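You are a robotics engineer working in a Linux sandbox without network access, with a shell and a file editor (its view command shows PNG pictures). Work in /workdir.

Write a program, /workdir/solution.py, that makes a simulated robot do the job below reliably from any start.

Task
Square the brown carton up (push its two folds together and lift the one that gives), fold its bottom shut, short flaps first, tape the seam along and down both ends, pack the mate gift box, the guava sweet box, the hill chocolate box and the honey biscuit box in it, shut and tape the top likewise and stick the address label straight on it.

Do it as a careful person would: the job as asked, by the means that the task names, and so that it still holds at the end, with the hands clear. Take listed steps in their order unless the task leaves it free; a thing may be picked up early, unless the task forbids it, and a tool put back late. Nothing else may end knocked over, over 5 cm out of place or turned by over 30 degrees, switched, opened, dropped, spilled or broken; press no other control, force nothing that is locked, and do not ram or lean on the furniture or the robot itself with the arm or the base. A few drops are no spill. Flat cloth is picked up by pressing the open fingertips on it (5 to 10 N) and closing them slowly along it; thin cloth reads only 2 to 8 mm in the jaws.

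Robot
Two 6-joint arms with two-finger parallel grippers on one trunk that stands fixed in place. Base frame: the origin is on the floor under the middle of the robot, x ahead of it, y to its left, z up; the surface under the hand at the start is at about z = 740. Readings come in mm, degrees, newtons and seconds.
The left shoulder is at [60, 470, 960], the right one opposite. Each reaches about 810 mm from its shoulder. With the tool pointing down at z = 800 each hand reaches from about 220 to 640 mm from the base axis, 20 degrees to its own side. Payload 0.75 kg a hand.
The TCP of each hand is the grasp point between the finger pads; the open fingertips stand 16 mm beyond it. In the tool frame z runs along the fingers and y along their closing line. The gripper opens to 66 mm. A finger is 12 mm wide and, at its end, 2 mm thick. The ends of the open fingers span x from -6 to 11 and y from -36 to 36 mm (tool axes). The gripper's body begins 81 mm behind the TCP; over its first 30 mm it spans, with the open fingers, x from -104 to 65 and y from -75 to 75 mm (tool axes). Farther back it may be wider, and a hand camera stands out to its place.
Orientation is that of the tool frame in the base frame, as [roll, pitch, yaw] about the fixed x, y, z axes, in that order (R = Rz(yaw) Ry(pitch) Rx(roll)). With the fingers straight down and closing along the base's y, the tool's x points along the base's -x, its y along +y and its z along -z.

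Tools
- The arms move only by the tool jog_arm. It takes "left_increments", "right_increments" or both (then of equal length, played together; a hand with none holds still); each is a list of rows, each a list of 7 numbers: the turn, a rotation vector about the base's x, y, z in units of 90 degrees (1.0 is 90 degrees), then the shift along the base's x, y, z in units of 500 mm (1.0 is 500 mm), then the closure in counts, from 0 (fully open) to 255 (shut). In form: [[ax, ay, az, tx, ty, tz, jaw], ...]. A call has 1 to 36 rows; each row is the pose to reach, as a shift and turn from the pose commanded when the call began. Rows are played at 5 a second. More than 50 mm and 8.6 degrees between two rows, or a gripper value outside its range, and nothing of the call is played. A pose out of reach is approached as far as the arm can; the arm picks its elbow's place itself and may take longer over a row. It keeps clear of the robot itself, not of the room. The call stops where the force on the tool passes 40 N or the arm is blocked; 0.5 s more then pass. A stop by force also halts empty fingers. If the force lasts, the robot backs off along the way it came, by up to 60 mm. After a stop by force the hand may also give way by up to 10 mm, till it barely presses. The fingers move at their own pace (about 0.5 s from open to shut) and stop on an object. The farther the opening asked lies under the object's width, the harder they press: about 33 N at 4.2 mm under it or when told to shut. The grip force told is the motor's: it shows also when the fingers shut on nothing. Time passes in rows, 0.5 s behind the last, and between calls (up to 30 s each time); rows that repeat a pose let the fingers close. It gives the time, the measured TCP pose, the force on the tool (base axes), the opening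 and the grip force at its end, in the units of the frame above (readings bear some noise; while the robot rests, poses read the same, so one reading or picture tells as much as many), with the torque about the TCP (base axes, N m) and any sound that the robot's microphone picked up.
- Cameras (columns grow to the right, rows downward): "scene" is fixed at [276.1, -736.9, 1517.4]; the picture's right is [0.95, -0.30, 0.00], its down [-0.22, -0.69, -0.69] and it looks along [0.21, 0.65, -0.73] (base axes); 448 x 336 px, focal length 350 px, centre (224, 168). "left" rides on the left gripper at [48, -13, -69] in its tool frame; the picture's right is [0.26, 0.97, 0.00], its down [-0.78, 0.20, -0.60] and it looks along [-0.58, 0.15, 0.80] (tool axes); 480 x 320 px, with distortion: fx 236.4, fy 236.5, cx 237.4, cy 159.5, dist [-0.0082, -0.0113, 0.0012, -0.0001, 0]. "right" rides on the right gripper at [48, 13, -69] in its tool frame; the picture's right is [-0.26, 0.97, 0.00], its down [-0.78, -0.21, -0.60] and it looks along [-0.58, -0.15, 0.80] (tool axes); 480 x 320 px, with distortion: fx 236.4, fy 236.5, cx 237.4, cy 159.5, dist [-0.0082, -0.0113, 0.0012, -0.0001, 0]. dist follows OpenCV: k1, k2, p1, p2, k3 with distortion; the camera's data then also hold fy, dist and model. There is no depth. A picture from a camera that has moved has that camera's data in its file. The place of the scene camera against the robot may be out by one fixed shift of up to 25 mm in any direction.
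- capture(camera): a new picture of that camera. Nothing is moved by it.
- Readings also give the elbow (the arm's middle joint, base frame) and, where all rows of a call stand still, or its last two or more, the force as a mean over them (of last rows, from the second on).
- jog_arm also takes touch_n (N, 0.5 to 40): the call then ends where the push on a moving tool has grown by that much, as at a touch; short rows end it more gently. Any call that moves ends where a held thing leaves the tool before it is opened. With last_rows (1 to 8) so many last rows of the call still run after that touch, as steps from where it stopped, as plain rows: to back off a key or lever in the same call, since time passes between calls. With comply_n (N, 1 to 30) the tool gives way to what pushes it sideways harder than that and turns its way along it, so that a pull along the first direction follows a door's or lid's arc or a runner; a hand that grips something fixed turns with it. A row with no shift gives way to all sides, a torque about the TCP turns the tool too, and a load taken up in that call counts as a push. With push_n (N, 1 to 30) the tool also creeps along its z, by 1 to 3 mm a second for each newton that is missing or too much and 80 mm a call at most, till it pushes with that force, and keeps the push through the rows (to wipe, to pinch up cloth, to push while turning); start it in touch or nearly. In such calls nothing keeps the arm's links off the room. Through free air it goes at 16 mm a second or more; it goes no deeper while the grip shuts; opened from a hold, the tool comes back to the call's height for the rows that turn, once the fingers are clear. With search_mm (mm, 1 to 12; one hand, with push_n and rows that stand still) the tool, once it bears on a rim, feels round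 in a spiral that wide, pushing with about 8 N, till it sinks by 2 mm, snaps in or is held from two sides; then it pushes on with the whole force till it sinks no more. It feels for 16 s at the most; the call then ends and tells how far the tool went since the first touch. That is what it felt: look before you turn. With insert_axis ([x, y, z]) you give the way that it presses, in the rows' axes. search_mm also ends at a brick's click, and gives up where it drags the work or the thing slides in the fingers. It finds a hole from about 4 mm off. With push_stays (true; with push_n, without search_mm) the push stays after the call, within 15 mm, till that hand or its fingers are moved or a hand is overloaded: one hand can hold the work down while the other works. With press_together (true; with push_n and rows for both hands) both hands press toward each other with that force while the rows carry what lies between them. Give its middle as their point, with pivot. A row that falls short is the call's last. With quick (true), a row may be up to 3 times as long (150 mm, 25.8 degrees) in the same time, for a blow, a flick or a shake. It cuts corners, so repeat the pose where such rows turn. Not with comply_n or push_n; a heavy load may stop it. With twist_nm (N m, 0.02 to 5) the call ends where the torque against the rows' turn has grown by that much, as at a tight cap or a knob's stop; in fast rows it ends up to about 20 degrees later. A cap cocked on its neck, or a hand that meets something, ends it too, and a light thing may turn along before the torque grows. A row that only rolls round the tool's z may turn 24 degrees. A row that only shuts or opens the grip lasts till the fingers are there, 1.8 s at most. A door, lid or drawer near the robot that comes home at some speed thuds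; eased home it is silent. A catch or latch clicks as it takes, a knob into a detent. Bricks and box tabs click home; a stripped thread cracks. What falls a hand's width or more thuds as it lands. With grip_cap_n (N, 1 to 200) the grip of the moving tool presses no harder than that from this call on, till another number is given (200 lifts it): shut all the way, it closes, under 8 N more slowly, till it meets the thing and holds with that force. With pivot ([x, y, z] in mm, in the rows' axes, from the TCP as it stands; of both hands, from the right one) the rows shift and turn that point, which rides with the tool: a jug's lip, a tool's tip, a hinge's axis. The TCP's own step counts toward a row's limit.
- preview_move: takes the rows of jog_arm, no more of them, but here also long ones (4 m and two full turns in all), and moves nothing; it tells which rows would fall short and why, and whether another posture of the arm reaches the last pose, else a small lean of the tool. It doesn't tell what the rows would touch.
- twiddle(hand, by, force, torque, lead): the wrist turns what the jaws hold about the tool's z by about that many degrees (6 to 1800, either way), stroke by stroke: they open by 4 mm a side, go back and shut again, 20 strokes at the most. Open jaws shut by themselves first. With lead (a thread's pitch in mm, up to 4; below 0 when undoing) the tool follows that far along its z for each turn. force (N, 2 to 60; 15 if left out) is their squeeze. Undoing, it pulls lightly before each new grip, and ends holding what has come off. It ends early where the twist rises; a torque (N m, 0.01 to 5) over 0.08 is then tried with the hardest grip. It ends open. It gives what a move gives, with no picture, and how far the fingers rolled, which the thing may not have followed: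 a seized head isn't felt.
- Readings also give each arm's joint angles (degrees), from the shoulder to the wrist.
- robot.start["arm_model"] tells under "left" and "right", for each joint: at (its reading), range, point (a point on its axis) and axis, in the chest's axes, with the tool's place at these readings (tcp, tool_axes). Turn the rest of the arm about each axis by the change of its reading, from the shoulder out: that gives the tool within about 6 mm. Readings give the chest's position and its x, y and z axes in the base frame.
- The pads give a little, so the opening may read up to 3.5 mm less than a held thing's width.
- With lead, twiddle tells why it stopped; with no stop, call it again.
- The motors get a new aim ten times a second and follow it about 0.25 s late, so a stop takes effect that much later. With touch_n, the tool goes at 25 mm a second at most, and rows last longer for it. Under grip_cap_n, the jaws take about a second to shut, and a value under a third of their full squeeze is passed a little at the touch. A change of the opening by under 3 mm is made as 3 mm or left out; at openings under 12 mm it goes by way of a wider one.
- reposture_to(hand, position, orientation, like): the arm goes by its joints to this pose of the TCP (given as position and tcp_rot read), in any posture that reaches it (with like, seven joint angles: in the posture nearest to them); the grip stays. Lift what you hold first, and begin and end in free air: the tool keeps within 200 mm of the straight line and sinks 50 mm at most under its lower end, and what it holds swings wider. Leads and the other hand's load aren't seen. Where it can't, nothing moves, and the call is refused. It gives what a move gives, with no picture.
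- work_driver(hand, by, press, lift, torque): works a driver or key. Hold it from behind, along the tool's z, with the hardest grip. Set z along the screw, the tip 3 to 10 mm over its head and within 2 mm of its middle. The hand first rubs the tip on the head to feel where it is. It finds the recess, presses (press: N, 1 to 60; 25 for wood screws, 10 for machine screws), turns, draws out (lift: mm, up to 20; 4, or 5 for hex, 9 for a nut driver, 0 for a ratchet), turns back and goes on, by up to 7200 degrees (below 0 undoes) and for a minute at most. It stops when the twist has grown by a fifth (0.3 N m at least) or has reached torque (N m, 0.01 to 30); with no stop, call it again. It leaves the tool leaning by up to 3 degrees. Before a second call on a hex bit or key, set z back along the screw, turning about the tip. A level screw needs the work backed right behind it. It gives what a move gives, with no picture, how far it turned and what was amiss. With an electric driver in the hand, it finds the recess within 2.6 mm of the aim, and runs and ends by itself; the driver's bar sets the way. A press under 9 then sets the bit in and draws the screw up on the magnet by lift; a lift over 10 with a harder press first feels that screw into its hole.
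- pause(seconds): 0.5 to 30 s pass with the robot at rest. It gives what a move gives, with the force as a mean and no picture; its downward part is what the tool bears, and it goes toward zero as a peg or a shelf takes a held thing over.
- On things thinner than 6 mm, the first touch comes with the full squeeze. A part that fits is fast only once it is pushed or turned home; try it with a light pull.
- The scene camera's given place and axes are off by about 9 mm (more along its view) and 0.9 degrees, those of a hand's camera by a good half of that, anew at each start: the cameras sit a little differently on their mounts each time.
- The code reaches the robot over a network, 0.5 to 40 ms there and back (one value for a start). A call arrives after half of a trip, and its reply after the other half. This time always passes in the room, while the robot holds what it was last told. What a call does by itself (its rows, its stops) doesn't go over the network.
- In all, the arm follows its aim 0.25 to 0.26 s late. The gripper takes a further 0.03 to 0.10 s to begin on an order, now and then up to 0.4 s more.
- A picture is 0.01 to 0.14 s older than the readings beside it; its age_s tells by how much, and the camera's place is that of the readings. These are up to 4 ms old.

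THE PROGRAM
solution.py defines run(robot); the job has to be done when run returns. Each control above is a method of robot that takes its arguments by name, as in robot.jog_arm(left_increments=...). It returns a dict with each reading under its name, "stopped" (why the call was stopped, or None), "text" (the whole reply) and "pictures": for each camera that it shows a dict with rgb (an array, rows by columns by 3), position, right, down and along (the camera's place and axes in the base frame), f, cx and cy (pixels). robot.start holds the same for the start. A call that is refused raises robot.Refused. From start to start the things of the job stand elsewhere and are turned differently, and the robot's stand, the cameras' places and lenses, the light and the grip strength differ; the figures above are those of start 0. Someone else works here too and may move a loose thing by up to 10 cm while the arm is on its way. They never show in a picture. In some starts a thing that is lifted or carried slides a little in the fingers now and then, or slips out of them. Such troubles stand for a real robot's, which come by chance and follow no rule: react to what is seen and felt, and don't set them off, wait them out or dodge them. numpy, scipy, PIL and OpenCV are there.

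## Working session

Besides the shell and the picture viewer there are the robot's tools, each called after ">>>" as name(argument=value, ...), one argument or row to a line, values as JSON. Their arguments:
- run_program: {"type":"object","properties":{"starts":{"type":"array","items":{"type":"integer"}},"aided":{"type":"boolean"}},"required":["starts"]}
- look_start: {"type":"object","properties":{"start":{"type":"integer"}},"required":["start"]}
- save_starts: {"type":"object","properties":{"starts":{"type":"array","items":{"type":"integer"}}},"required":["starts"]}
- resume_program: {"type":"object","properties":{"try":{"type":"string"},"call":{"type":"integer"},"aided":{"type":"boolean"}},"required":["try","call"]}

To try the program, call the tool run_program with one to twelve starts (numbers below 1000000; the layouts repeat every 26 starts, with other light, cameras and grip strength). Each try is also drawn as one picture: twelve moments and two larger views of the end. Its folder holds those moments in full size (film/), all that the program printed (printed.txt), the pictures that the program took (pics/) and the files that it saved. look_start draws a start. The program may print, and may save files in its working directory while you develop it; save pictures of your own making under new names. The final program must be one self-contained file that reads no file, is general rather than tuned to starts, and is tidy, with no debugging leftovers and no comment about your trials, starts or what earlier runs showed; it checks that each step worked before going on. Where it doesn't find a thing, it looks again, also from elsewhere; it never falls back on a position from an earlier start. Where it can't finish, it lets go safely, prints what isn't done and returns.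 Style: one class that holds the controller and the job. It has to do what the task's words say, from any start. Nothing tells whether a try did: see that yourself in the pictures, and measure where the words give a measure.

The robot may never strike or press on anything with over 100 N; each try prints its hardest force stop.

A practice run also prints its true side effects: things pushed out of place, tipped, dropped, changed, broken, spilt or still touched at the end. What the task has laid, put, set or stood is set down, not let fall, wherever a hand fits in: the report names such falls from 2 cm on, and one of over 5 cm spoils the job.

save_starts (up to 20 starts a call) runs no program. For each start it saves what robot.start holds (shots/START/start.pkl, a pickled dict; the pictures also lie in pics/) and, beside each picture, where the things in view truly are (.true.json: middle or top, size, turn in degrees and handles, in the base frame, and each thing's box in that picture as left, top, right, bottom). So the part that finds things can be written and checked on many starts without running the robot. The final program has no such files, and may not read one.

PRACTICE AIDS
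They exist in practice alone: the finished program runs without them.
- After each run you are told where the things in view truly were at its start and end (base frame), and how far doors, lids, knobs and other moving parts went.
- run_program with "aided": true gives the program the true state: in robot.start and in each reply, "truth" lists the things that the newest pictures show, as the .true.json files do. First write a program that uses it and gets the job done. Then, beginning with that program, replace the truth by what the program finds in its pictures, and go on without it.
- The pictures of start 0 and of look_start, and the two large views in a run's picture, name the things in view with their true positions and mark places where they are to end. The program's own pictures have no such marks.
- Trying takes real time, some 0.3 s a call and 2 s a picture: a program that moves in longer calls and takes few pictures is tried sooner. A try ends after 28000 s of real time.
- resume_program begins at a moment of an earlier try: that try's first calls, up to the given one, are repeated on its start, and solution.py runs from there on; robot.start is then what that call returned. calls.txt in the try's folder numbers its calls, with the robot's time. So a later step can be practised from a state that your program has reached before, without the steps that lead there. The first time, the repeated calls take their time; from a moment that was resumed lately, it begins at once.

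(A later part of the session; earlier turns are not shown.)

View /workdir/view/a.png

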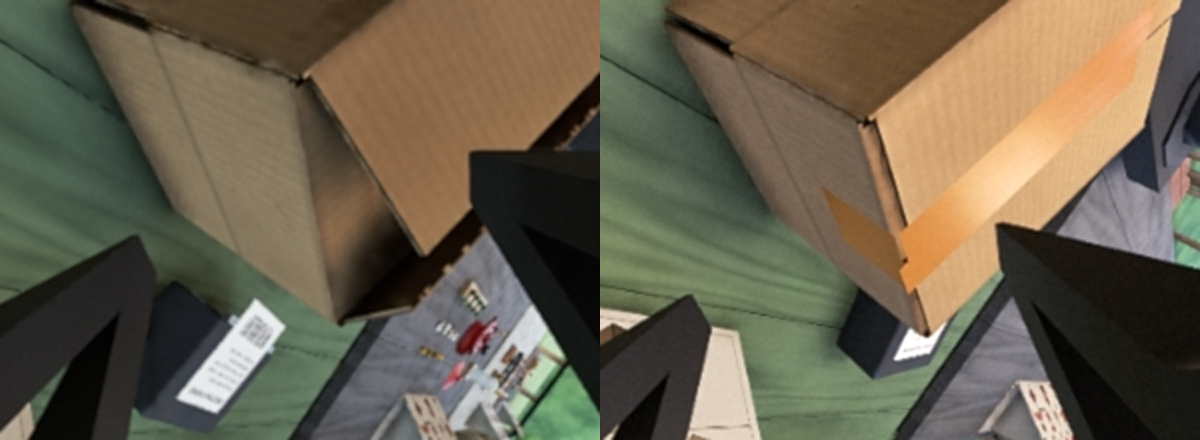

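```bash
cd /workdir; wc -l src/*.py; cat src/a_head.py src/b_move.py
```

```text
  287 src/a_head.py
  239 src/b_move.py
  160 src/c_see.py
  265 src/d_start.py
  208 src/e_open.py
  105 src/f_flaps.py
  159 src/g_tape.py
   86 src/h_pack.py
   70 src/i_label.py
   38 src/z_tail.py
 1617 total
"""Makes up, packs, tapes and labels a carton with two arms.

Lengths are in mm and angles in degrees. A pose is (TCP position, tool axes, opening).
The carton's own axes are `along` its seam, toward the robot, and `across` it, toward the left.
"""
import contextlib
import itertools
import re
from types import SimpleNamespace

import cv2
import numpy as np
from scipy.spatial.transform import Rotation

X, Y, Z = np.eye(3)
HANDS = LEFT, RIGHT = 'left', 'right'
SIDE = {LEFT: -1, RIGHT: 1}

# The robot.
SHOULDER = {LEFT: np.array([60.0, 470, 960]), RIGHT: np.array([60.0, -470, 960])}
UPPER_ARM, ELBOW_CRANK, FOREARM, WRIST, REACH = 305.9, 11.31, 300.0, 199.7, 590.0
JOINT_LOW = np.array([-175, -104, 33, -175, -105, -175])
JOINT_HIGH = np.array([175, 70, 178, 175, 126, 175])
OPEN, FINGERTIP = 66.0, 16.0
STICTION = np.array([.2, .15, .4, .12, .12, .2])
GIVE = np.array([.7, .43, .27, .7, .4, 2.4])  # degrees per N m
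# Spread of an arm's faults: joint zeros, place of the arm, place and turn of its camera.
FAULT_SPREAD = np.array([1, .4, .4, 3, 1.5, 3, 3, 3, 3, 3.5, 3.5, 3.5, .5, .5, .5])
EDGE_NOISE, CELL = 2.0, 4

# The things.
TABLE, TABLE_EDGE = 740.0, 225.0
HALF_LENGTH, HALF_WIDTH, WALL, FLAP = 122.0, 87.0, 101.0, 86.0
BOXES = {'mate gift box': ('green', (105, 55, 40)), 'guava sweet box': ('red', (90, 54, 34)),
         'hill chocolate box': ('purple', (100, 48, 26)), 'honey biscuit box': ('yellow', (85, 55, 40))}
LABEL, LABEL_HEIGHT = (114, 76), 75
HANDLE, HUB, ROLLER = np.array([-52, -17, 0.0]), np.array([37, 10.5, 0]), np.array([141.5, -50.5, 0])
# Where the TCP holds the gun, and the tool's axes in the gun's once it has sagged in the jaws.
GUN_GRIP, GUN_SAG = np.array([-56, -17, -2.0]), Rotation.from_euler('xy', (180, -51), degrees=True).as_matrix()
GUN_HULL = np.array([(x, y, z) for x, y in ((153, -58), (60, -48), (-153, -28), (-153, -6), (-5, 45), (37, 63), (80, 45)) for z in (-29, 29)])
# Where both arms reach the carton well, as (x, y, yaw of `across`).
BOTTOM_SPOT, TURN_SPOT, PACK_SPOT, TOP_SPOT = (372, -90, 67), (312, -85, 85), (360, -25, 85), (392, -90, 67)
# For each box: its place along the seam, the tool's lean toward the robot, and where along the box it is held.
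STACKS = {'mate gift box': (-52, 30, 0), 'hill chocolate box': (-52, 30, 0),
          'guava sweet box': (60, -3, -18), 'honey biscuit box': (60, -3, -18)}
# Colours as log(red / green) and log(blue / green), less those of the table.
TINTS = [('table', 0, 0), ('table', .07, -.09), ('table', -.05, .07), ('grey', .17, .22), ('grey', .1, .36),
         ('green', -.27, -.2), ('red', 1.1, .27), ('red', .75, .27), ('purple', .48, .68),
         ('yellow', .3, -.5), ('yellow', .5, -.7), ('card', .38, -.06), ('card', .53, -.2),
         ('orange', .8, -.15), ('orange', .8, -.55)]


def vec(*parts):
    return np.array(parts, float)


def norm(v):
    return float(np.linalg.norm(v))


def unit(v):
    return v / (norm(v) + 1e-12)


def wrap(angle, period=360):
    return (angle + period / 2) % period - period / 2


def sin(angle):
    return np.sin(np.radians(angle))


def cos(angle):
    return np.cos(np.radians(angle))


def heading(yaw):
    return vec(cos(yaw), sin(yaw), 0)


def yaw_of(v):
    return np.degrees(np.arctan2(v[1], v[0]))


def turn(rotation_vector):
    return cv2.Rodrigues(np.radians(rotation_vector))[0]


def turn_of(matrix):
    return Rotation.from_matrix(matrix).as_rotvec(degrees=True)


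def axes(z, x):
    """Tool axes with the fingers along z and the camera's side toward x."""
    z = unit(z)
    y = unit(np.cross(z, x))
    return np.column_stack([np.cross(y, z), y, z])


def leaning(camera_side, *leans):
    """Axes of a tool that points down and leans by each (direction, angle)."""
    return axes(-Z - sum(way * sin(angle) / cos(angle) for way, angle in leans), camera_side)


def tips_at(point, tool, opening, side=0):
    """The pose with the fingertips' middle (or, by `side`, one fingertip) at a point."""
    return point - tool @ vec(0, side * opening / 2, FINGERTIP), tool, opening


def shifted(pose, shift=0, opening=None):
    return pose[0] + shift, pose[1], pose[2] if opening is None else opening


def backed(pose, distance, opening=None):
    return shifted(pose, -distance * pose[1][:, 2], opening)


def raised(pose):
    return shifted(backed(pose, 25), 35 * Z)


def between(a, b, share):
    return a[0] + (b[0] - a[0]) * share, turn(turn_of(b[1] @ a[1].T) * share) @ a[1], b[2]


def steps(a, b, step, swing):
    return max(norm(b[0] - a[0]) / step, norm(turn_of(b[1] @ a[1].T)) / swing)


def watching(hand, eye, target, roll=0, opening=OPEN):
    """The pose from which a hand's camera sees a target just clear of the fingertips."""
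    tool = axes(target - eye, (SHOULDER[hand] - eye) * (1, 1, 0) - 400 * Z) @ turn(Z * roll) @ turn(Y * 22)
    return eye - tool @ vec(48, 13 * SIDE[hand], -69), tool, opening


def forward(hand, q):
    """TCP, tool axes and elbow at these joint angles."""
    side = SIDE[hand]
    upper = turn(Z * side * q[0]) @ turn(Y * (q[1] + ELBOW_CRANK))
    lower = upper @ turn(Y * (q[2] - ELBOW_CRANK))
    tool = lower @ turn(Z * side * q[3]) @ turn(Y * q[4]) @ turn(Z * side * q[5])
    elbow = SHOULDER[hand] + upper[:, 2] * UPPER_ARM
    return elbow + lower[:, 2] * FOREARM + tool[:, 2] * WRIST, tool, elbow


def inverse(hand, pose, flipped=False):
    """Joint angles for a pose; the arm is stretched toward one that is out of reach."""
    side = SIDE[hand]
    wrist = pose[0] - pose[1][:, 2] * WRIST - SHOULDER[hand]
    bend = np.degrees(np.arccos(np.clip((wrist @ wrist - UPPER_ARM ** 2 - FOREARM ** 2)
                                        / (2 * UPPER_ARM * FOREARM), -1, 1)))
    lean = yaw_of((wrist[2], norm(wrist[:2]))) - yaw_of((UPPER_ARM + FOREARM * cos(bend), FOREARM * sin(bend)))
    m = (turn(Z * yaw_of(wrist)) @ turn(Y * (lean + bend))).T @ pose[1]
    roll, pitch, spin = yaw_of(m[:, 2]), np.degrees(np.arccos(np.clip(m[2, 2], -1, 1))), yaw_of((-m[2, 0], m[2, 1]))
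    if flipped:
        roll, pitch, spin = wrap(roll + 180), -pitch, wrap(spin + 180)
    return vec(side * yaw_of(wrist), lean - ELBOW_CRANK, bend + ELBOW_CRANK, side * roll, pitch, side * spin)


def nudged(hand, pose, q, change):
    """A pose after a small change of its joint angles `q`."""
    (a, a_tool, _), (b, b_tool, _) = forward(hand, q), forward(hand, q + change)
    return pose[0] + b - a, b_tool @ a_tool.T @ pose[1], pose[2]


def sag(q):
    """How far the joints give under the arm's own weight."""
    return vec(0, sin(q[1] + ELBOW_CRANK) + .43 * sin(q[1] + q[2]), .62 * sin(q[1] + q[2]), 0, 0, 0)


def pressing(hand, pose, force):
    """The pose to aim at so that the soft joints put a force on the fingertips at a pose."""
    q = inverse(hand, pose)
    tips = np.array([backed(nudged(hand, pose, q, d), -FINGERTIP)[0] for d in np.eye(6)]) - backed(pose, -FINGERTIP)[0]
    return nudged(hand, pose, q, GIVE * np.degrees(tips @ force) / 1000)


def leeway(hand, pose, flipped=False):
    """Degrees between a pose and the nearest joint limit; below zero it is out of reach."""
    q = inverse(hand, pose, flipped)
    spare = REACH - norm(pose[0] - pose[1][:, 2] * WRIST - SHOULDER[hand])
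    return min((q - JOINT_LOW).min(), (JOINT_HIGH - q).min(), spare / 2)


def hull(opening):
    """Points on the outside of the gripper, in tool axes."""
    points = [(x * (6 + .4 * min(d, 57)), y * (opening / 2 + 2 + .5 * min(d, 57)), d)
              for d in (0, 15, 30, 52, 75) for x in (-1, 1) for y in (-1, 1)]
    points += itertools.product((-22, 22), (-75, -38, 0, 38, 75), (92, 121))
    points += itertools.product((-122, -85, -50), (-25, 25), (109, 156))
    points += itertools.product((42, 72), (-22, 22), (83, 110))
    points += itertools.product((-30, 30), (-30, 30), (160, 200, 240))
    return np.array(points) * (1, 1, -1) + Z * FINGERTIP


def block(foot, yaw, size):
    """An upright block as (middle, axes, half size)."""
    return vec(*foot) + Z * size[2] / 2, turn(Z * yaw), vec(*size) / 2


def clearance(points, blocks):
    """Least distance from points to blocks, negative inside."""
    return min((np.abs((points - middle) @ frame) - half).max(1).min() for middle, frame, half in blocks)


def quad(corner, a, b):
    return np.array([corner, corner + a, corner + a + b, corner + b])


def plate(middle, a, b):
    return quad(middle - a / 2 - b / 2, a, b)


def faces(middle, frame, half):
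    """The top and the sides of a block."""
    a, b, c = (frame * half).T
    return np.array([plate(middle + c, 2 * a, 2 * b)] + [plate(middle + s * u, 2 * v, 2 * c)
                                                         for u, v in ((a, b), (b, a)) for s in (-1, 1)])


def flat_shape(x, y, yaw, gape=0):
    """The flat carton, by the middle of its left fold, the way to the right one, and how far its sheets gape."""
    fold, u, w = vec(x, y, TABLE), heading(yaw), heading(yaw + 90)
    sheets = (2, 170, 267, 10.5, 0, 1), (170, 410, 275, 13, 1, 0), (2, 240, 274, 3, 0, 0), (240, 410, 267, 6, 0, 1)
    return np.array([quad(fold + u * a + Z * (z + up * gape) - w * width / 2, u * (b - a) + Z * rise * gape, w * width)
                     for a, b, width, z, up, rise in sheets])


def tube_shape(x, y, yaw, angle):
    """The opened carton on its side, given like the flat one, with the angle at its right foot."""
    u, w = heading(yaw), heading(yaw + 90)
    foot, floor, wall = vec(x, y, TABLE + 2), u * 2 * HALF_LENGTH, (u * cos(angle) + Z * sin(angle)) * 2 * HALF_WIDTH
    return np.array([plate(foot + floor / 2 + k * (wall + 2 * Z), floor, w * 275) for k in (0, 1)]
                    + [plate(foot + wall / 2 + k * floor + (4 * k - 2) * u, wall, w * 267) for k in (0, 1)])


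def carton_shape(rim, x, y, yaw, shear, near, far, back, front):
    """The standing carton, with its flaps folded in by the four angles."""
    a, b, quads = heading(yaw + 90) * (HALF_LENGTH + 1.5), heading(yaw + shear) * (HALF_WIDTH + 1.5), []
    quads.append(plate(vec(x, y, TABLE), 2 * a, 2 * b))
    for out, side, top, angle in (a, b, rim - 4, near), (-a, b, rim - 4, far), (b, a, rim, back), (-b, a, rim, front):
        inward = unit(np.cross(np.cross(out, side), side))
        quads.append(quad(vec(x, y, TABLE) + out - side, 2 * side, Z * (top - TABLE)))
        width = side - 3 * unit(side)
        quads.append(quad(vec(x, y, top) + out - width, 2 * width, FLAP * (Z * cos(angle) + inward * sin(angle))))
    return np.array(quads)


def gun_shape(origin, frame):
    """The red parts of the tape gun: its handle and the hub of the roll."""
    rim = [HUB + 36 * heading(a) + 27 * Z for a in range(0, 360, 20)]
    hub = [[HUB + 27 * Z, rim[k - 2], rim[k - 1], rim[k]] for k in range(0, 18, 2)]
    return np.vstack([faces(vec(-93, -17, 0), np.eye(3), vec(60, 11, 15)), hub]) @ frame.T + origin


def label_shape(x, y, z, yaw, droop):
    """The label by the middle of its held end; the farther from there, the more steeply it hangs."""
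    pieces = [LABEL[0] / 4 * (heading(yaw) * cos(droop * share) - Z * sin(droop * share)) for share in (0, .6, .9, 1)]
    return np.array([plate(vec(x, y, z) + end - piece / 2, piece, LABEL[1] * heading(yaw + 90))
                     for piece, end in zip(pieces, np.cumsum(pieces, 0))])


def outline(quads, shape):
    """Points on the outline of quads in a picture, as (face, edge, share of it, outward normal)."""
    sides = np.roll(quads, -1, 1) - quads
    length = np.linalg.norm(sides, axis=2)
    counts = np.clip(length // 5, 1, 60).astype(int).ravel()
    face, edge = np.divmod(np.repeat(np.arange(len(counts)), counts), 4)
    share = np.concatenate([(np.arange(n) + .5) / n for n in counts])
    point = quads[face, edge] + share[:, None] * sides[face, edge]
    normal = sides[face, edge][:, ::-1] * (1, -1) / (length[face, edge, None] + 1e-9)

    def covered(p):
        offset = p[:, None, None] - quads
        cross = sides[..., 0] * offset[..., 1] - sides[..., 1] * offset[..., 0]
        return ((cross > 0).all(2) | (cross < 0).all(2)).any(1)

    ahead, behind = covered(point + .4 * normal), covered(point - .4 * normal)
    keep = (ahead != behind) & (point > 5).all(1) & (point < vec(shape[1], shape[0]) - 6).all(1)
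    return face[keep], edge[keep], share[keep], (normal * np.where(ahead, -1, 1)[:, None])[keep]


def sample(image, pixels):
    pixels = pixels.astype(np.float32)
    return cv2.remap(image, pixels[..., 0], pixels[..., 1], cv2.INTER_LINEAR)


class CartonJob:
    """The controller and the job. A step that cannot be done raises RuntimeError."""

    def __init__(self, robot):
        self.robot, self.now = robot, robot.start
        self.fault = {h: np.zeros(15) for h in HANDS}
        self.goal, self.lead, self.aim, self.command, self.drift = {}, {}, {}, {}, {}
        for hand in HANDS:
            self.take_up(hand, self.unsagged(hand))
        self.load = {h: np.zeros((0, 3)) for h in HANDS}
        self.table_tint = {h: vec(-.18, -.22) for h in HANDS}
        self.cells = np.stack(np.broadcast_arrays(*np.mgrid[140:800:CELL, -820:520:CELL], TABLE), -1)
        self.obstacles = {'table': block((400, 0, TABLE - 100), 0, (2000, 3000, 100)),
                          'stand': block((0, 0, 0), 0, (380, 1300, 833))}
        self.floor = self.tabletop = self.keep_free = self.flat = self.tube = self.carton = self.gun = self.gun_home = self.label = None
        self.boxes, self.packed, self.heard, self.unsure, self.owed = {}, [], '', set(), {}

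    # Moving

    def joints(self, hand):
        return np.delete(self.now[hand + '_joint angles'], 2)

    def read(self, hand):
        """The pose that the motors tell."""
        tool = Rotation.from_euler('xyz', self.now[hand + '_tcp_rot'], degrees=True).as_matrix()
        return vec(*self.now[hand + '_position']), tool, self.now[hand + '_grip_width']

    def unsagged(self, hand):
        """The command that would hold the hand where it is."""
        return nudged(hand, self.read(hand), self.joints(hand), -sag(self.joints(hand)))

    def flipped(self, hand):
        return self.joints(hand)[4] < 0

    def corrected(self, hand, pose, sign, flipped=None):
        """Turns a motor pose into the true one (sign 1), or a true one into the motors' (sign -1)."""
        fault = sign * self.fault[hand]
        q = inverse(hand, pose, self.flipped(hand) if flipped is None else flipped)
        return shifted(nudged(hand, pose, q, fault[:6]), fault[6:9])

    def pose(self, hand):
        return self.corrected(hand, self.read(hand), 1)

    def tips(self, hand, side=0):
        position, tool, opening = self.pose(hand)
        return position + tool @ vec(0, side * opening / 2, FINGERTIP)

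    def lag(self, hand):
        return self.goal[hand][0] - self.pose(hand)[0]

    def force(self, hand):
        return vec(*self.now.get(hand + '_mean force', self.now[hand + '_force']))

    def holds(self, hand, width, play=5):
        return abs(self.read(hand)[2] + 1 - width) < play

    def take_up(self, hand, command):
        """Starts afresh from the pose that the robot holds as its command."""
        q = inverse(hand, command, self.flipped(hand))
        self.command[hand], self.aim[hand] = command, nudged(hand, command, q, sag(q))
        self.goal[hand], self.drift[hand] = self.corrected(hand, self.aim[hand], 1), (q + sag(q), np.zeros(6))
        self.drop_lead(hand)

    def commanded(self, hand, aim):
        """The pose to command so that the joints, which sag and stick, come to a motor pose."""
        q, (last, drift) = inverse(hand, aim, self.flipped(hand)), self.drift[hand]
        drift = np.clip(drift + (q - last) / .15, -1, 1)
        self.aim[hand], self.drift[hand] = aim, (q, drift)
        return nudged(hand, aim, q, (STICTION + vec(0, sag(q)[1] / 2, 0, 0, 0, 0)) * drift - sag(q))

    def send(self, rows, **options):
        """Plays rows of motor poses. Returns why it stopped: None, 'touch', 'slip' or 'jam'."""
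        pace = 3 if 'quick' in options else 1
        queue = [{h: self.commanded(h, r[min(k, len(r) - 1)]) for h, r in rows.items()} for k in range(max(map(len, rows.values())))]
        while queue:
            part, done, queue, self.owed = [self.command], [], [self.owed | row for row in queue], {}
            for k, row in enumerate(queue):
                count = 1 + int(max(steps(part[-1][h], row[h], 49 * pace, 8.4 * pace) for h in row))
                part, done = part + [{h: between(part[-1][h], row[h], (n + 1) / count) for h in row} for n in range(count)], done + [k] * count
            increments = {h + '_increments': [np.r_[turn_of(r[h][1] @ part[0][h][1].T) / 90, (r[h][0] - part[0][h][0]) / 500,
                                                    np.clip(255 * (1 - r[h][2] / OPEN), 0, 255)].tolist()
                                              for r in part[1:37]] for h in queue[0]}
            self.now = self.robot.jog_arm(**increments, **options)
            self.heard += ' '.join(re.findall('heard:.*', self.now['text']))
            why = self.now['stopped']
            if not why:
                self.command = self.command | part[:37][-1]
                queue = queue[done[36]:] if len(done) > 36 else []
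                continue
            number = re.search(r'row (\d+)', why)
            k = int(np.clip(int(number.group(1)) if number else 1, 1, len(done)))
            self.owed = {h: queue[0].get(h, self.command[h]) for h in HANDS if h not in rows}
            self.command = self.command | part[k]
            for hand in HANDS:
                self.command[hand] = shifted(self.unsagged(hand), 0, self.command[hand][2])
                self.unsure.add(hand)
            if 'held thing' in why and not any(len(self.load[h]) for h in HANDS):
                queue = queue[done[k - 1] + 1:] or queue[-1:]
                continue
            for hand in rows:
                self.take_up(hand, self.command[hand])
            return 'touch' if 'as was asked' in why else 'slip' if 'held thing' in why else 'jam'
        return None

    def move(self, ways, step=30, swing=7, hold=0, **options):
        """Takes the hands in straight lines, and together, through their lists of poses."""
        rows, last = {h: [] for h in ways}, dict(self.aim)
        for poses in zip(*ways.values()):
            aims = {h: self.corrected(h, (p[0] + self.lead[h][0], self.lead[h][1] @ p[1], p[2]), -1)
                    for h, p in zip(ways, poses)}
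            count = max(1, int(np.ceil(max(steps(last[h], aims[h], step, swing) for h in ways))))
            for h in ways:
                rows[h] += [between(last[h], aims[h], (k + 1) / count) for k in range(count)]
            last = aims
        self.goal.update({h: way[-1] for h, way in ways.items()})
        return self.send({h: r + r[-1:] * hold for h, r in rows.items()}, **options)

    def go(self, hand, *poses, **options):
        return self.move({hand: poses}, **options)

    def grip(self, hands, opening, **options):
        self.goal.update({h: shifted(self.goal[h], 0, opening) for h in hands})
        return self.send({h: [shifted(self.aim[h], 0, opening)] for h in hands}, **options)

    def correct_lead(self, hand, gain=1.0, limit=45):
        shift, twist = self.lead[hand]
        shift = shift + gain * self.lag(hand)
        miss = turn_of(self.goal[hand][1] @ self.pose(hand)[1].T)
        self.lead[hand] = unit(shift) * min(norm(shift), limit), turn(miss * (gain == 1)) @ twist

    def settle(self, hands, tolerance=2.5, tries=2):
        """Makes up for the soft joints until the hands stand at their goals."""
        for _ in range(tries):
            if max(norm(self.lag(h)) for h in hands) < tolerance:
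                return
            for h in hands:
                self.correct_lead(h)
            self.move({h: [self.goal[h]] for h in hands})

    def follow(self, ways, gain=.6, limit=30):
        """Leads the hands through poses against a load, pose by pose. Returns whether they got through."""
        for poses in zip(*ways.values()):
            stop = self.move({h: [p] for h, p in zip(ways, poses)}, step=12)
            if stop == 'jam' or max(norm(self.force(h)) for h in ways) > limit:
                return False
            for h in ways:
                self.correct_lead(h, gain)
        return True

    def feel_down(self, hands):
        """Lowers the hands in small steps till they no longer follow."""
        for _ in range(8):
            before = {h: self.tips(h)[2] for h in hands}
            self.move({h: [shifted(self.goal[h], -4 * Z)] for h in hands}, hold=1)
            hands = [h for h in hands if before[h] - self.tips(h)[2] > 1.5]
            if not hands:
                return

    def drop_lead(self, *hands):
        self.lead.update({h: (np.zeros(3), np.eye(3)) for h in hands})

    def body(self, hand, pose):
        """Points on the gripper, its load and the underside of the forearm."""
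        forearm = np.linspace(pose[0] - pose[1][:, 2] * WRIST, forward(hand, inverse(hand, pose))[2], 5) - 30 * Z
        return np.vstack([np.vstack([hull(pose[2]), self.load[hand]]) @ pose[1].T + pose[0], forearm])

    def blocks(self, *without):
        return [b for name, b in self.obstacles.items() if name not in without]

    def route(self, hand, start, end, opening, blocks):
        """Joint angles along a free way between two sets of them, lifted as little as needed."""
        def lifted(q, angle):
            up = forward(hand, q - vec(0, angle, 0, 0, 0, 0))
            pose = up[0] + (forward(hand, q)[1] - up[1])[:, 2] * WRIST, forward(hand, q)[1]
            return np.clip(inverse(hand, pose, q[4] < 0), JOINT_LOW, JOINT_HIGH)

        best = None
        for rise, fall in (0, 0), (10, 0), (0, 10), (10, 10), (20, 8), (8, 20), (20, 20), (32, 15), (15, 32), (35, 35):
            knots = [start] + [lifted(q, a) for q, a in ((start, rise), (end, fall)) if a] + [end]
            way = np.vstack([start] + [np.linspace(a, b, 2 + int(np.abs(b - a).max() / 3))[1:]
                                       for a, b in zip(knots, knots[1:])])
            poses = [(*forward(hand, q)[:2], opening) for q in way]
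            gaps = np.array([clearance(self.body(hand, p), blocks) for p in poses])
            gone = np.cumsum([0] + [norm(a[0] - b[0]) for a, b in zip(poses, poses[1:])])
            spare = (gaps - np.minimum(22, np.minimum(gaps[0] + gone / 8, gaps[-1] + (gone[-1] - gone) / 8))).min()
            if best is None or spare > best[0] + 2:
                best = spare, way
            if spare > -4:
                break
        return best[1]

    def travel(self, ways, step=75, swing=16, hold=1):
        """Takes the hands quickly by their joints through lists of poses, round what is in the way."""
        rows = {}
        for hand, way in ways.items():
            blocks, flipped = self.blocks(), self.flipped(hand)
            for other in set(HANDS) - set(ways):
                position, tool, _ = self.pose(other)
                blocks.append((position + tool @ vec(-20, 0, -140), tool, vec(95, 70, 70)))
            last, poses, q = self.aim[hand], [], inverse(hand, self.aim[hand], flipped)
            for pose in way:
                if leeway(hand, pose, flipped) < -8:
                    raise RuntimeError(f'the {hand} hand does not reach {pose[0].round()}')
                route = self.route(hand, q, inverse(hand, self.corrected(hand, pose, -1), flipped), pose[2], blocks)
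                fine = [(*forward(hand, a + (b - a) * k / 3)[:2], pose[2]) for a, b in zip(route, route[1:]) for k in (1, 2, 3)]
                for this, following in zip(fine, fine[1:] + [None]):
                    if following is None or steps(last, following, step, swing) > 1:
                        poses.append(last := this)
                q = route[-1]
            rows[hand] = poses + poses[-1:] * hold
            self.goal[hand] = way[-1]
        self.drop_lead(*ways)
        stop = self.send(rows, quick=True)
        if stop == 'jam':
            raise RuntimeError('an arm was stopped on its way')
        for hand in self.unsure & set(ways) if hold and not stop else ():
            (position, tool, opening), aim, read = self.command[hand], self.aim[hand], self.read(hand)
            self.command[hand] = position + read[0] - aim[0], read[1] @ aim[1].T @ tool, opening
            self.unsure.remove(hand)
        return stop

    def repose(self, hand, pose, flipped):
        """Goes to a pose in free air, with the wrist bent the other way if need be."""
        if flipped == self.flipped(hand):
            self.travel({hand: [pose]})
            return
        aim = shifted(self.corrected(hand, pose, -1, flipped), 0, self.aim[hand][2])
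        self.now = self.robot.reposture_to(
            hand=hand, position=aim[0].tolist(), like=np.insert(inverse(hand, aim, flipped), 2, 0).tolist(),
            orientation=Rotation.from_matrix(aim[1]).as_euler('xyz', degrees=True).tolist())
        if self.now['stopped']:
            raise RuntimeError('an arm was stopped on its way')
        self.take_up(hand, aim)
        self.unsure.discard(hand)
        self.owed.pop(hand, None)

    def resting(self, hand):
        return watching(hand, vec(300, -SIDE[hand] * 330 - 70, 1180), vec(345, -90, 845))
```

```bash
cd /workdir; cat src/e_open.py
```

```text
    # Opening the carton

    def overview(self):
        self.travel({h: [self.resting(h)] for h in HANDS})
        views = [self.look(h) for h in HANDS]
        self.see_boxes(views[:1])
        return views

    def find_card(self, views, shape, guesses, strides, spread):
        """Fits a model of the carton; looks again from higher up if the views do not bear it out."""
        for rise in (0, 50, 95):
            if rise:
                self.travel({h: [shifted(self.resting(h), vec(-.3, -SIDE[h] * .5, 1) * rise)] for h in HANDS})
                views = [self.look(h) for h in HANDS]
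            best = None, .5
            for guess, share in itertools.product(guesses, (1, 0)):
                start = self.cover(views, lambda v: shape(*v), guess, np.multiply(strides, share))
                values, _, agree = self.fit(views, lambda v: [('card', shape(*v))], start, spread, (10, 6, 4) if share else (24, 14, 8, 4))
                best = max(best, (values, agree), key=lambda fit: fit[1])
                if agree > .7:
                    break
            if best[0] is not None:
                return best[0]
        raise RuntimeError('the carton is not to be seen as it should be')

    def see_flat(self, views):
        self.flat = self.find_card(views, flat_shape, [(*self.flat, 0)], (8, 8, 2, 0), (30, 30, 10, 10))[:3]

    def see_tube(self, views, guesses):
        self.tube = self.find_card(views, tube_shape, guesses, (8, 8, 2, 4), (30, 30, 10, 20))
        corners = tube_shape(*self.tube).reshape(-1, 3)
        self.obstacles['carton'] = block((*corners.mean(0)[:2], TABLE), self.tube[2],
                                         (np.ptp(corners @ heading(self.tube[2])), 275, np.ptp(corners[:, 2])))

    def at_fold(self, hand, point, yaw, opening=OPEN, lean=17):
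        """A hand that leans away from the flat carton, with its lower fingertip at a point."""
        out = heading(yaw) * SIDE[hand]
        return tips_at(point, leaning(-heading(yaw + 90), (out, lean)), opening, -SIDE[hand])

    def at_folds(self, x, y, yaw, heights=(TABLE, TABLE)):
        """Both hands with a fingertip just outside a fold."""
        return {LEFT: self.at_fold(LEFT, vec(x, y, heights[0]) - 14 * heading(yaw), yaw, 0, 42),
                RIGHT: self.at_fold(RIGHT, vec(x, y, heights[1]) + 424 * heading(yaw), yaw)}

    def flat_cost(self, x, y, yaw):
        """How ill a place of the flat carton suits the work on it."""
        fold, u, w = vec(x, y, TABLE + 5), heading(yaw), heading(yaw + 90)
        rim = np.array([fold + u * a + w * b + Z * max(z, -a) for a in range(-75, 421, 25) for b in range(-138, 139, 46) for z in (0, 70)])
        blocks = self.blocks('table', 'carton', *BOXES)
        gaps = [clearance(rim, blocks) - 14] + [clearance(self.body(*hand), blocks) - 8 for hand in self.at_folds(x, y, yaw).items()]
        gaps += [x - 355, 435 - x, y + 112, 3 * (8 - abs(yaw + 90))]
        return (abs(x - 395) + abs(y + 10) + abs(yaw + 90)) / 10 - 4 * sum(min(0, gap) for gap in gaps)

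    def flat_spot(self, yaw):
        return vec(*min(itertools.product(range(360, 500, 7), range(-105, 56, 10), [yaw]), key=lambda s: self.flat_cost(*s)))

    def on_flat(self, hand, place, distance, lean):
        """Shut fingers on the flat carton, at a distance from its left fold, leaning toward their shoulder."""
        point = vec(*place[:2], TABLE + 12) + heading(place[2]) * distance
        return tips_at(point, leaning(-X, (unit((SHOULDER[hand] - point) * (1, 1, 0)), lean)), 0)

    def drag_flat(self, holds, spot):
        self.travel({LEFT: [self.resting(LEFT)]} | {h: [shifted(self.on_flat(h, self.flat, *holds[h]), 70 * Z)] for h in holds})
        self.move({h: [shifted(self.on_flat(h, self.flat, *holds[h]), -5 * Z)] for h in holds}, step=20, hold=1)
        press = {h: vec(-6, 0, self.tips(h)[2] - TABLE - 12 - 7) for h in holds}
        self.move({h: [shifted(self.on_flat(h, self.flat + (spot - self.flat) * k, *holds[h]), press[h]) for k in (0, .35, .7, 1.06)]
                   for h in holds}, step=18, swing=4, hold=1)
        self.move({h: [shifted(self.pose(h), 50 * Z, 0)] for h in holds})
        self.flat = spot

    def place_flat(self):
        """Brings the flat carton to where both hands reach its folds freely; only two hands can turn it."""
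        for attempt in range(8):
            self.see_flat(self.overview())
            spot = self.flat_spot(-90)
            lean = next((a for a in range(10, 45, 3) if all(leeway(LEFT, shifted(self.on_flat(LEFT, place, 45, a), up * Z)) > 3
                                                            for place in (self.flat, spot) for up in (0, 70))), None)
            spot = spot if lean else self.flat_spot(self.flat[2])
            in_place = (self.flat_cost(*self.flat) < self.flat_cost(*spot) + 12 + 6 * attempt
                        or norm((spot - self.flat) * (1, 1, 3)) < 14 + 4 * attempt)
            self.keep_free = self.body(LEFT, self.at_folds(*(self.flat if in_place else spot))[LEFT])
            if self.make_room():
                continue
            if in_place:
                return
            self.drag_flat({LEFT: (45, lean), RIGHT: (320, 10)} if lean else {RIGHT: (205, 0)}, spot)

    def pinch_folds(self, lift):
        """Sets a fingertip of each hand against a fold. Returns the carton's right foot, or None if that fails.

        The folds only give if they are pushed on the line between the two sheets, `lift` over the table."""
        def poses(*heights):
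            return {h: [self.at_folds(*self.flat, z)[h] for z in heights] for h in HANDS}

        self.travel(poses((TABLE + 75,) * 2))
        before = self.flat
        self.see_flat([self.look(h) for h in HANDS])
        u = heading(self.flat[2])
        if abs((self.flat - before)[:2] @ u[:2]) > 11 or norm(self.flat - before) > 35:
            return None
        self.move(poses((TABLE + 22,) * 2, (TABLE + 4,) * 2), step=18)
        self.feel_down(HANDS)
        floor = vec(*(self.tips(h, -SIDE[h])[2] for h in HANDS))
        if floor.max() < TABLE + 20:
            self.move(poses(floor + (-4, lift)))
            self.settle([RIGHT], 1.5, 3)
            for push in (40, 10, 8, 8):
                self.go(RIGHT, shifted(self.goal[RIGHT], -push * u), step=10)
                if self.lag(RIGHT) @ -u > 12:
                    return vec(*self.tips(RIGHT, -1)[:2], floor[1] + 4) - 2 * HALF_WIDTH * u
        self.move({h: [shifted(self.pose(h), 70 * Z)] for h in HANDS})
        return None

    def swing_wall(self, foot, *arc, opening=OPEN, on_top=False, **options):
        """Leads the right hand round the carton's right foot, through (angle, push, press, lean).

        Its outer fingertip follows the fold; with `on_top`, its inner one follows the upper wall."""
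        u = heading(self.flat[2])
        foot = foot + on_top * (4 * Z - 46 * u)
        return self.go(RIGHT, *(tips_at(foot + 2 * HALF_WIDTH * (u * cos(angle) + Z * sin(angle)) - push * u - press * Z,
                                        leaning(np.cross(u, Z), (u, lean)), opening, 1 if on_top else -1)
                                for angle, push, press, lean in arc), **options)

    def raise_fold(self, foot):
        """Lifts the right fold, pushes till it gives and takes the walls upright. Returns the right foot, or None."""
        u, stop, span = heading(self.flat[2]), self.tips(LEFT), norm(self.tips(RIGHT, -1) - self.tips(LEFT))
        self.swing_wall(foot, (2, 16, 0, 17), (9, 18, 0, 17), step=8)
        for push in (36, 48):
            stopped = self.swing_wall(foot, *((a, p, 0, 17) for a, p in ((9, push), (9, push), (10, push), (19, 30), (29, 22))), step=8, hold=1)
            if norm(self.tips(RIGHT, -1) - self.tips(LEFT)) < span - 7 and self.lag(RIGHT) @ -u > 5:
                self.swing_wall(foot, *((a, 10 - a / 10, 3, 17) for a in (36, 46, 56, 66, 76, 85)), opening=46, step=14)
                if norm(self.lag(RIGHT)) < 30:
                    return foot + ((self.tips(LEFT) - stop) @ u) * u
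                break
            if stopped or self.lag(RIGHT) @ -u < 5:
                break
        self.swing_wall(foot, (28, -8, 0, 17), (2, -26, 0, 17), (2, -40, -80, 17), step=20)
        self.go(LEFT, shifted(self.goal[LEFT], 70 * Z - 30 * u))
        return None

    def bend_walls(self, foot):
        """Takes the upright walls well over, as they spring back.

        First the inner fingertip holds the upper wall, so that the outer one can get behind the right wall."""
        u = heading(self.flat[2])
        self.swing_wall(foot, (86, 0, 4, 4), (86, 0, 6, -6), opening=46, on_top=True, step=10, hold=1)
        press = np.clip(12 + self.lag(RIGHT)[2], 0, 12)
        self.swing_wall(foot, (86, 0, press, -4), (86, 0, press, 6), (86, 0, press, 18), on_top=True, step=10)
        self.go(LEFT, shifted(self.goal[LEFT], 60 * Z - 45 * u), shifted(self.goal[LEFT], 190 * Z - 150 * u), step=40)
        self.swing_wall(foot, *((a, 4, press, 18) for a in (98, 109, 119, 127, 135, 135)), on_top=True, step=15)
        self.obstacles['carton'] = block((*(foot - 90 * u)[:2], TABLE), self.flat[2], (320, 275, 172))
        self.swing_wall(foot, *((a, 0, press - up, 18) for a, up in ((122, 4), (108, 6), (94, 8), (80, 12), (68, 30), (68, 90))), on_top=True, step=20)

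    def square_up(self):
        for lift in (10, 8, 12, 10, 7, 10):
            self.place_flat()
            foot = self.pinch_folds(lift)
            foot = None if foot is None else self.raise_fold(foot)
            if foot is None:
                continue
            self.bend_walls(foot)
            left_foot = foot - 2 * HALF_LENGTH * heading(self.flat[2])
            self.see_tube(self.overview(), [(*left_foot[:2], self.flat[2], angle) for angle in (70, 35, 3)])
            if self.tube[3] > 55:
                return
            del self.obstacles['carton']
            if self.tube[3] > 12:
                break
            self.flat = self.tube[:3]
        raise RuntimeError('the carton does not open')

    def hanging(self, hinge, yaw, tip, opening=0):
        """The right hand on the long flap by which the opened carton is tipped upright."""
        axis, side, out = (turn(Z * yaw) @ turn(Y * tip)).T
        way = axis * cos(20) + side * sin(20)
        return hinge - 64 * axis - 10 * side, axes(way, np.cross(way, out)), opening

    def stand_up(self):
        """Takes the opened carton by its upper bottom flap and stands it bottom up."""
        for _ in range(3):
            x, y, yaw, angle = self.tube
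            u, yaw = heading(yaw), yaw + 90
            wall = 2 * HALF_WIDTH * (u * cos(angle) + Z * sin(angle))
            hinge = vec(x, y, TABLE + 3) + HALF_LENGTH * u + wall - WALL / 2 * heading(yaw)
            self.travel({RIGHT: [backed(self.hanging(hinge + up * Z, yaw, 12, OPEN), 52) for up in (110, -12)]}, step=60)
            self.go(RIGHT, self.hanging(hinge - 6 * Z, yaw, 7, OPEN), step=20)
            self.go(RIGHT, self.hanging(hinge - 2 * Z, yaw, 4), hold=4)
            if self.holds(RIGHT, 4, 2.2):
                break
            self.go(RIGHT, *(backed(self.hanging(hinge + up * Z, yaw, 12, OPEN), 52) for up in (-12, 110)))
            self.see_tube(self.overview(), [self.tube])
        else:
            raise RuntimeError('the flap is not to be gripped')
        to_middle = HALF_WIDTH * vec(-sin(angle), cos(angle), 0)
        start, end = vec(440, -135, 990) + to_middle, vec(*BOTTOM_SPOT[:2], 975)
        way = [self.hanging(vec(x, hinge[1] + (-135 - hinge[1]) * tip / 90, z), yaw * (1 - tip / 90), tip)
               for x, z, tip in ((hinge[0] - 5, 960, 10), (365, 1000, 35), (400, 1000, 65), (440, 990, 90))]
        for share in np.linspace(.125, 1, 8):
            yaw = (BOTTOM_SPOT[2] - 180) * share
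            way.append(self.hanging(start + (end - start) * share - turn(Z * yaw) @ to_middle, yaw, 90))
        self.go(RIGHT, *way, shifted(way[-1], -30 * Z), step=24, swing=7.5, hold=3)
        self.settle([RIGHT], tries=1)
        self.go(RIGHT, shifted(way[-1], -51 * Z), step=8, hold=1)
        self.grip([RIGHT], 40)
        self.go(RIGHT, backed(self.goal[RIGHT], 70))
        self.note_carton(TABLE + 2 * FLAP + WALL - 86, (*BOTTOM_SPOT, angle - 90, 0, 0, 0, 0))
        self.see_carton(self.overview())
```

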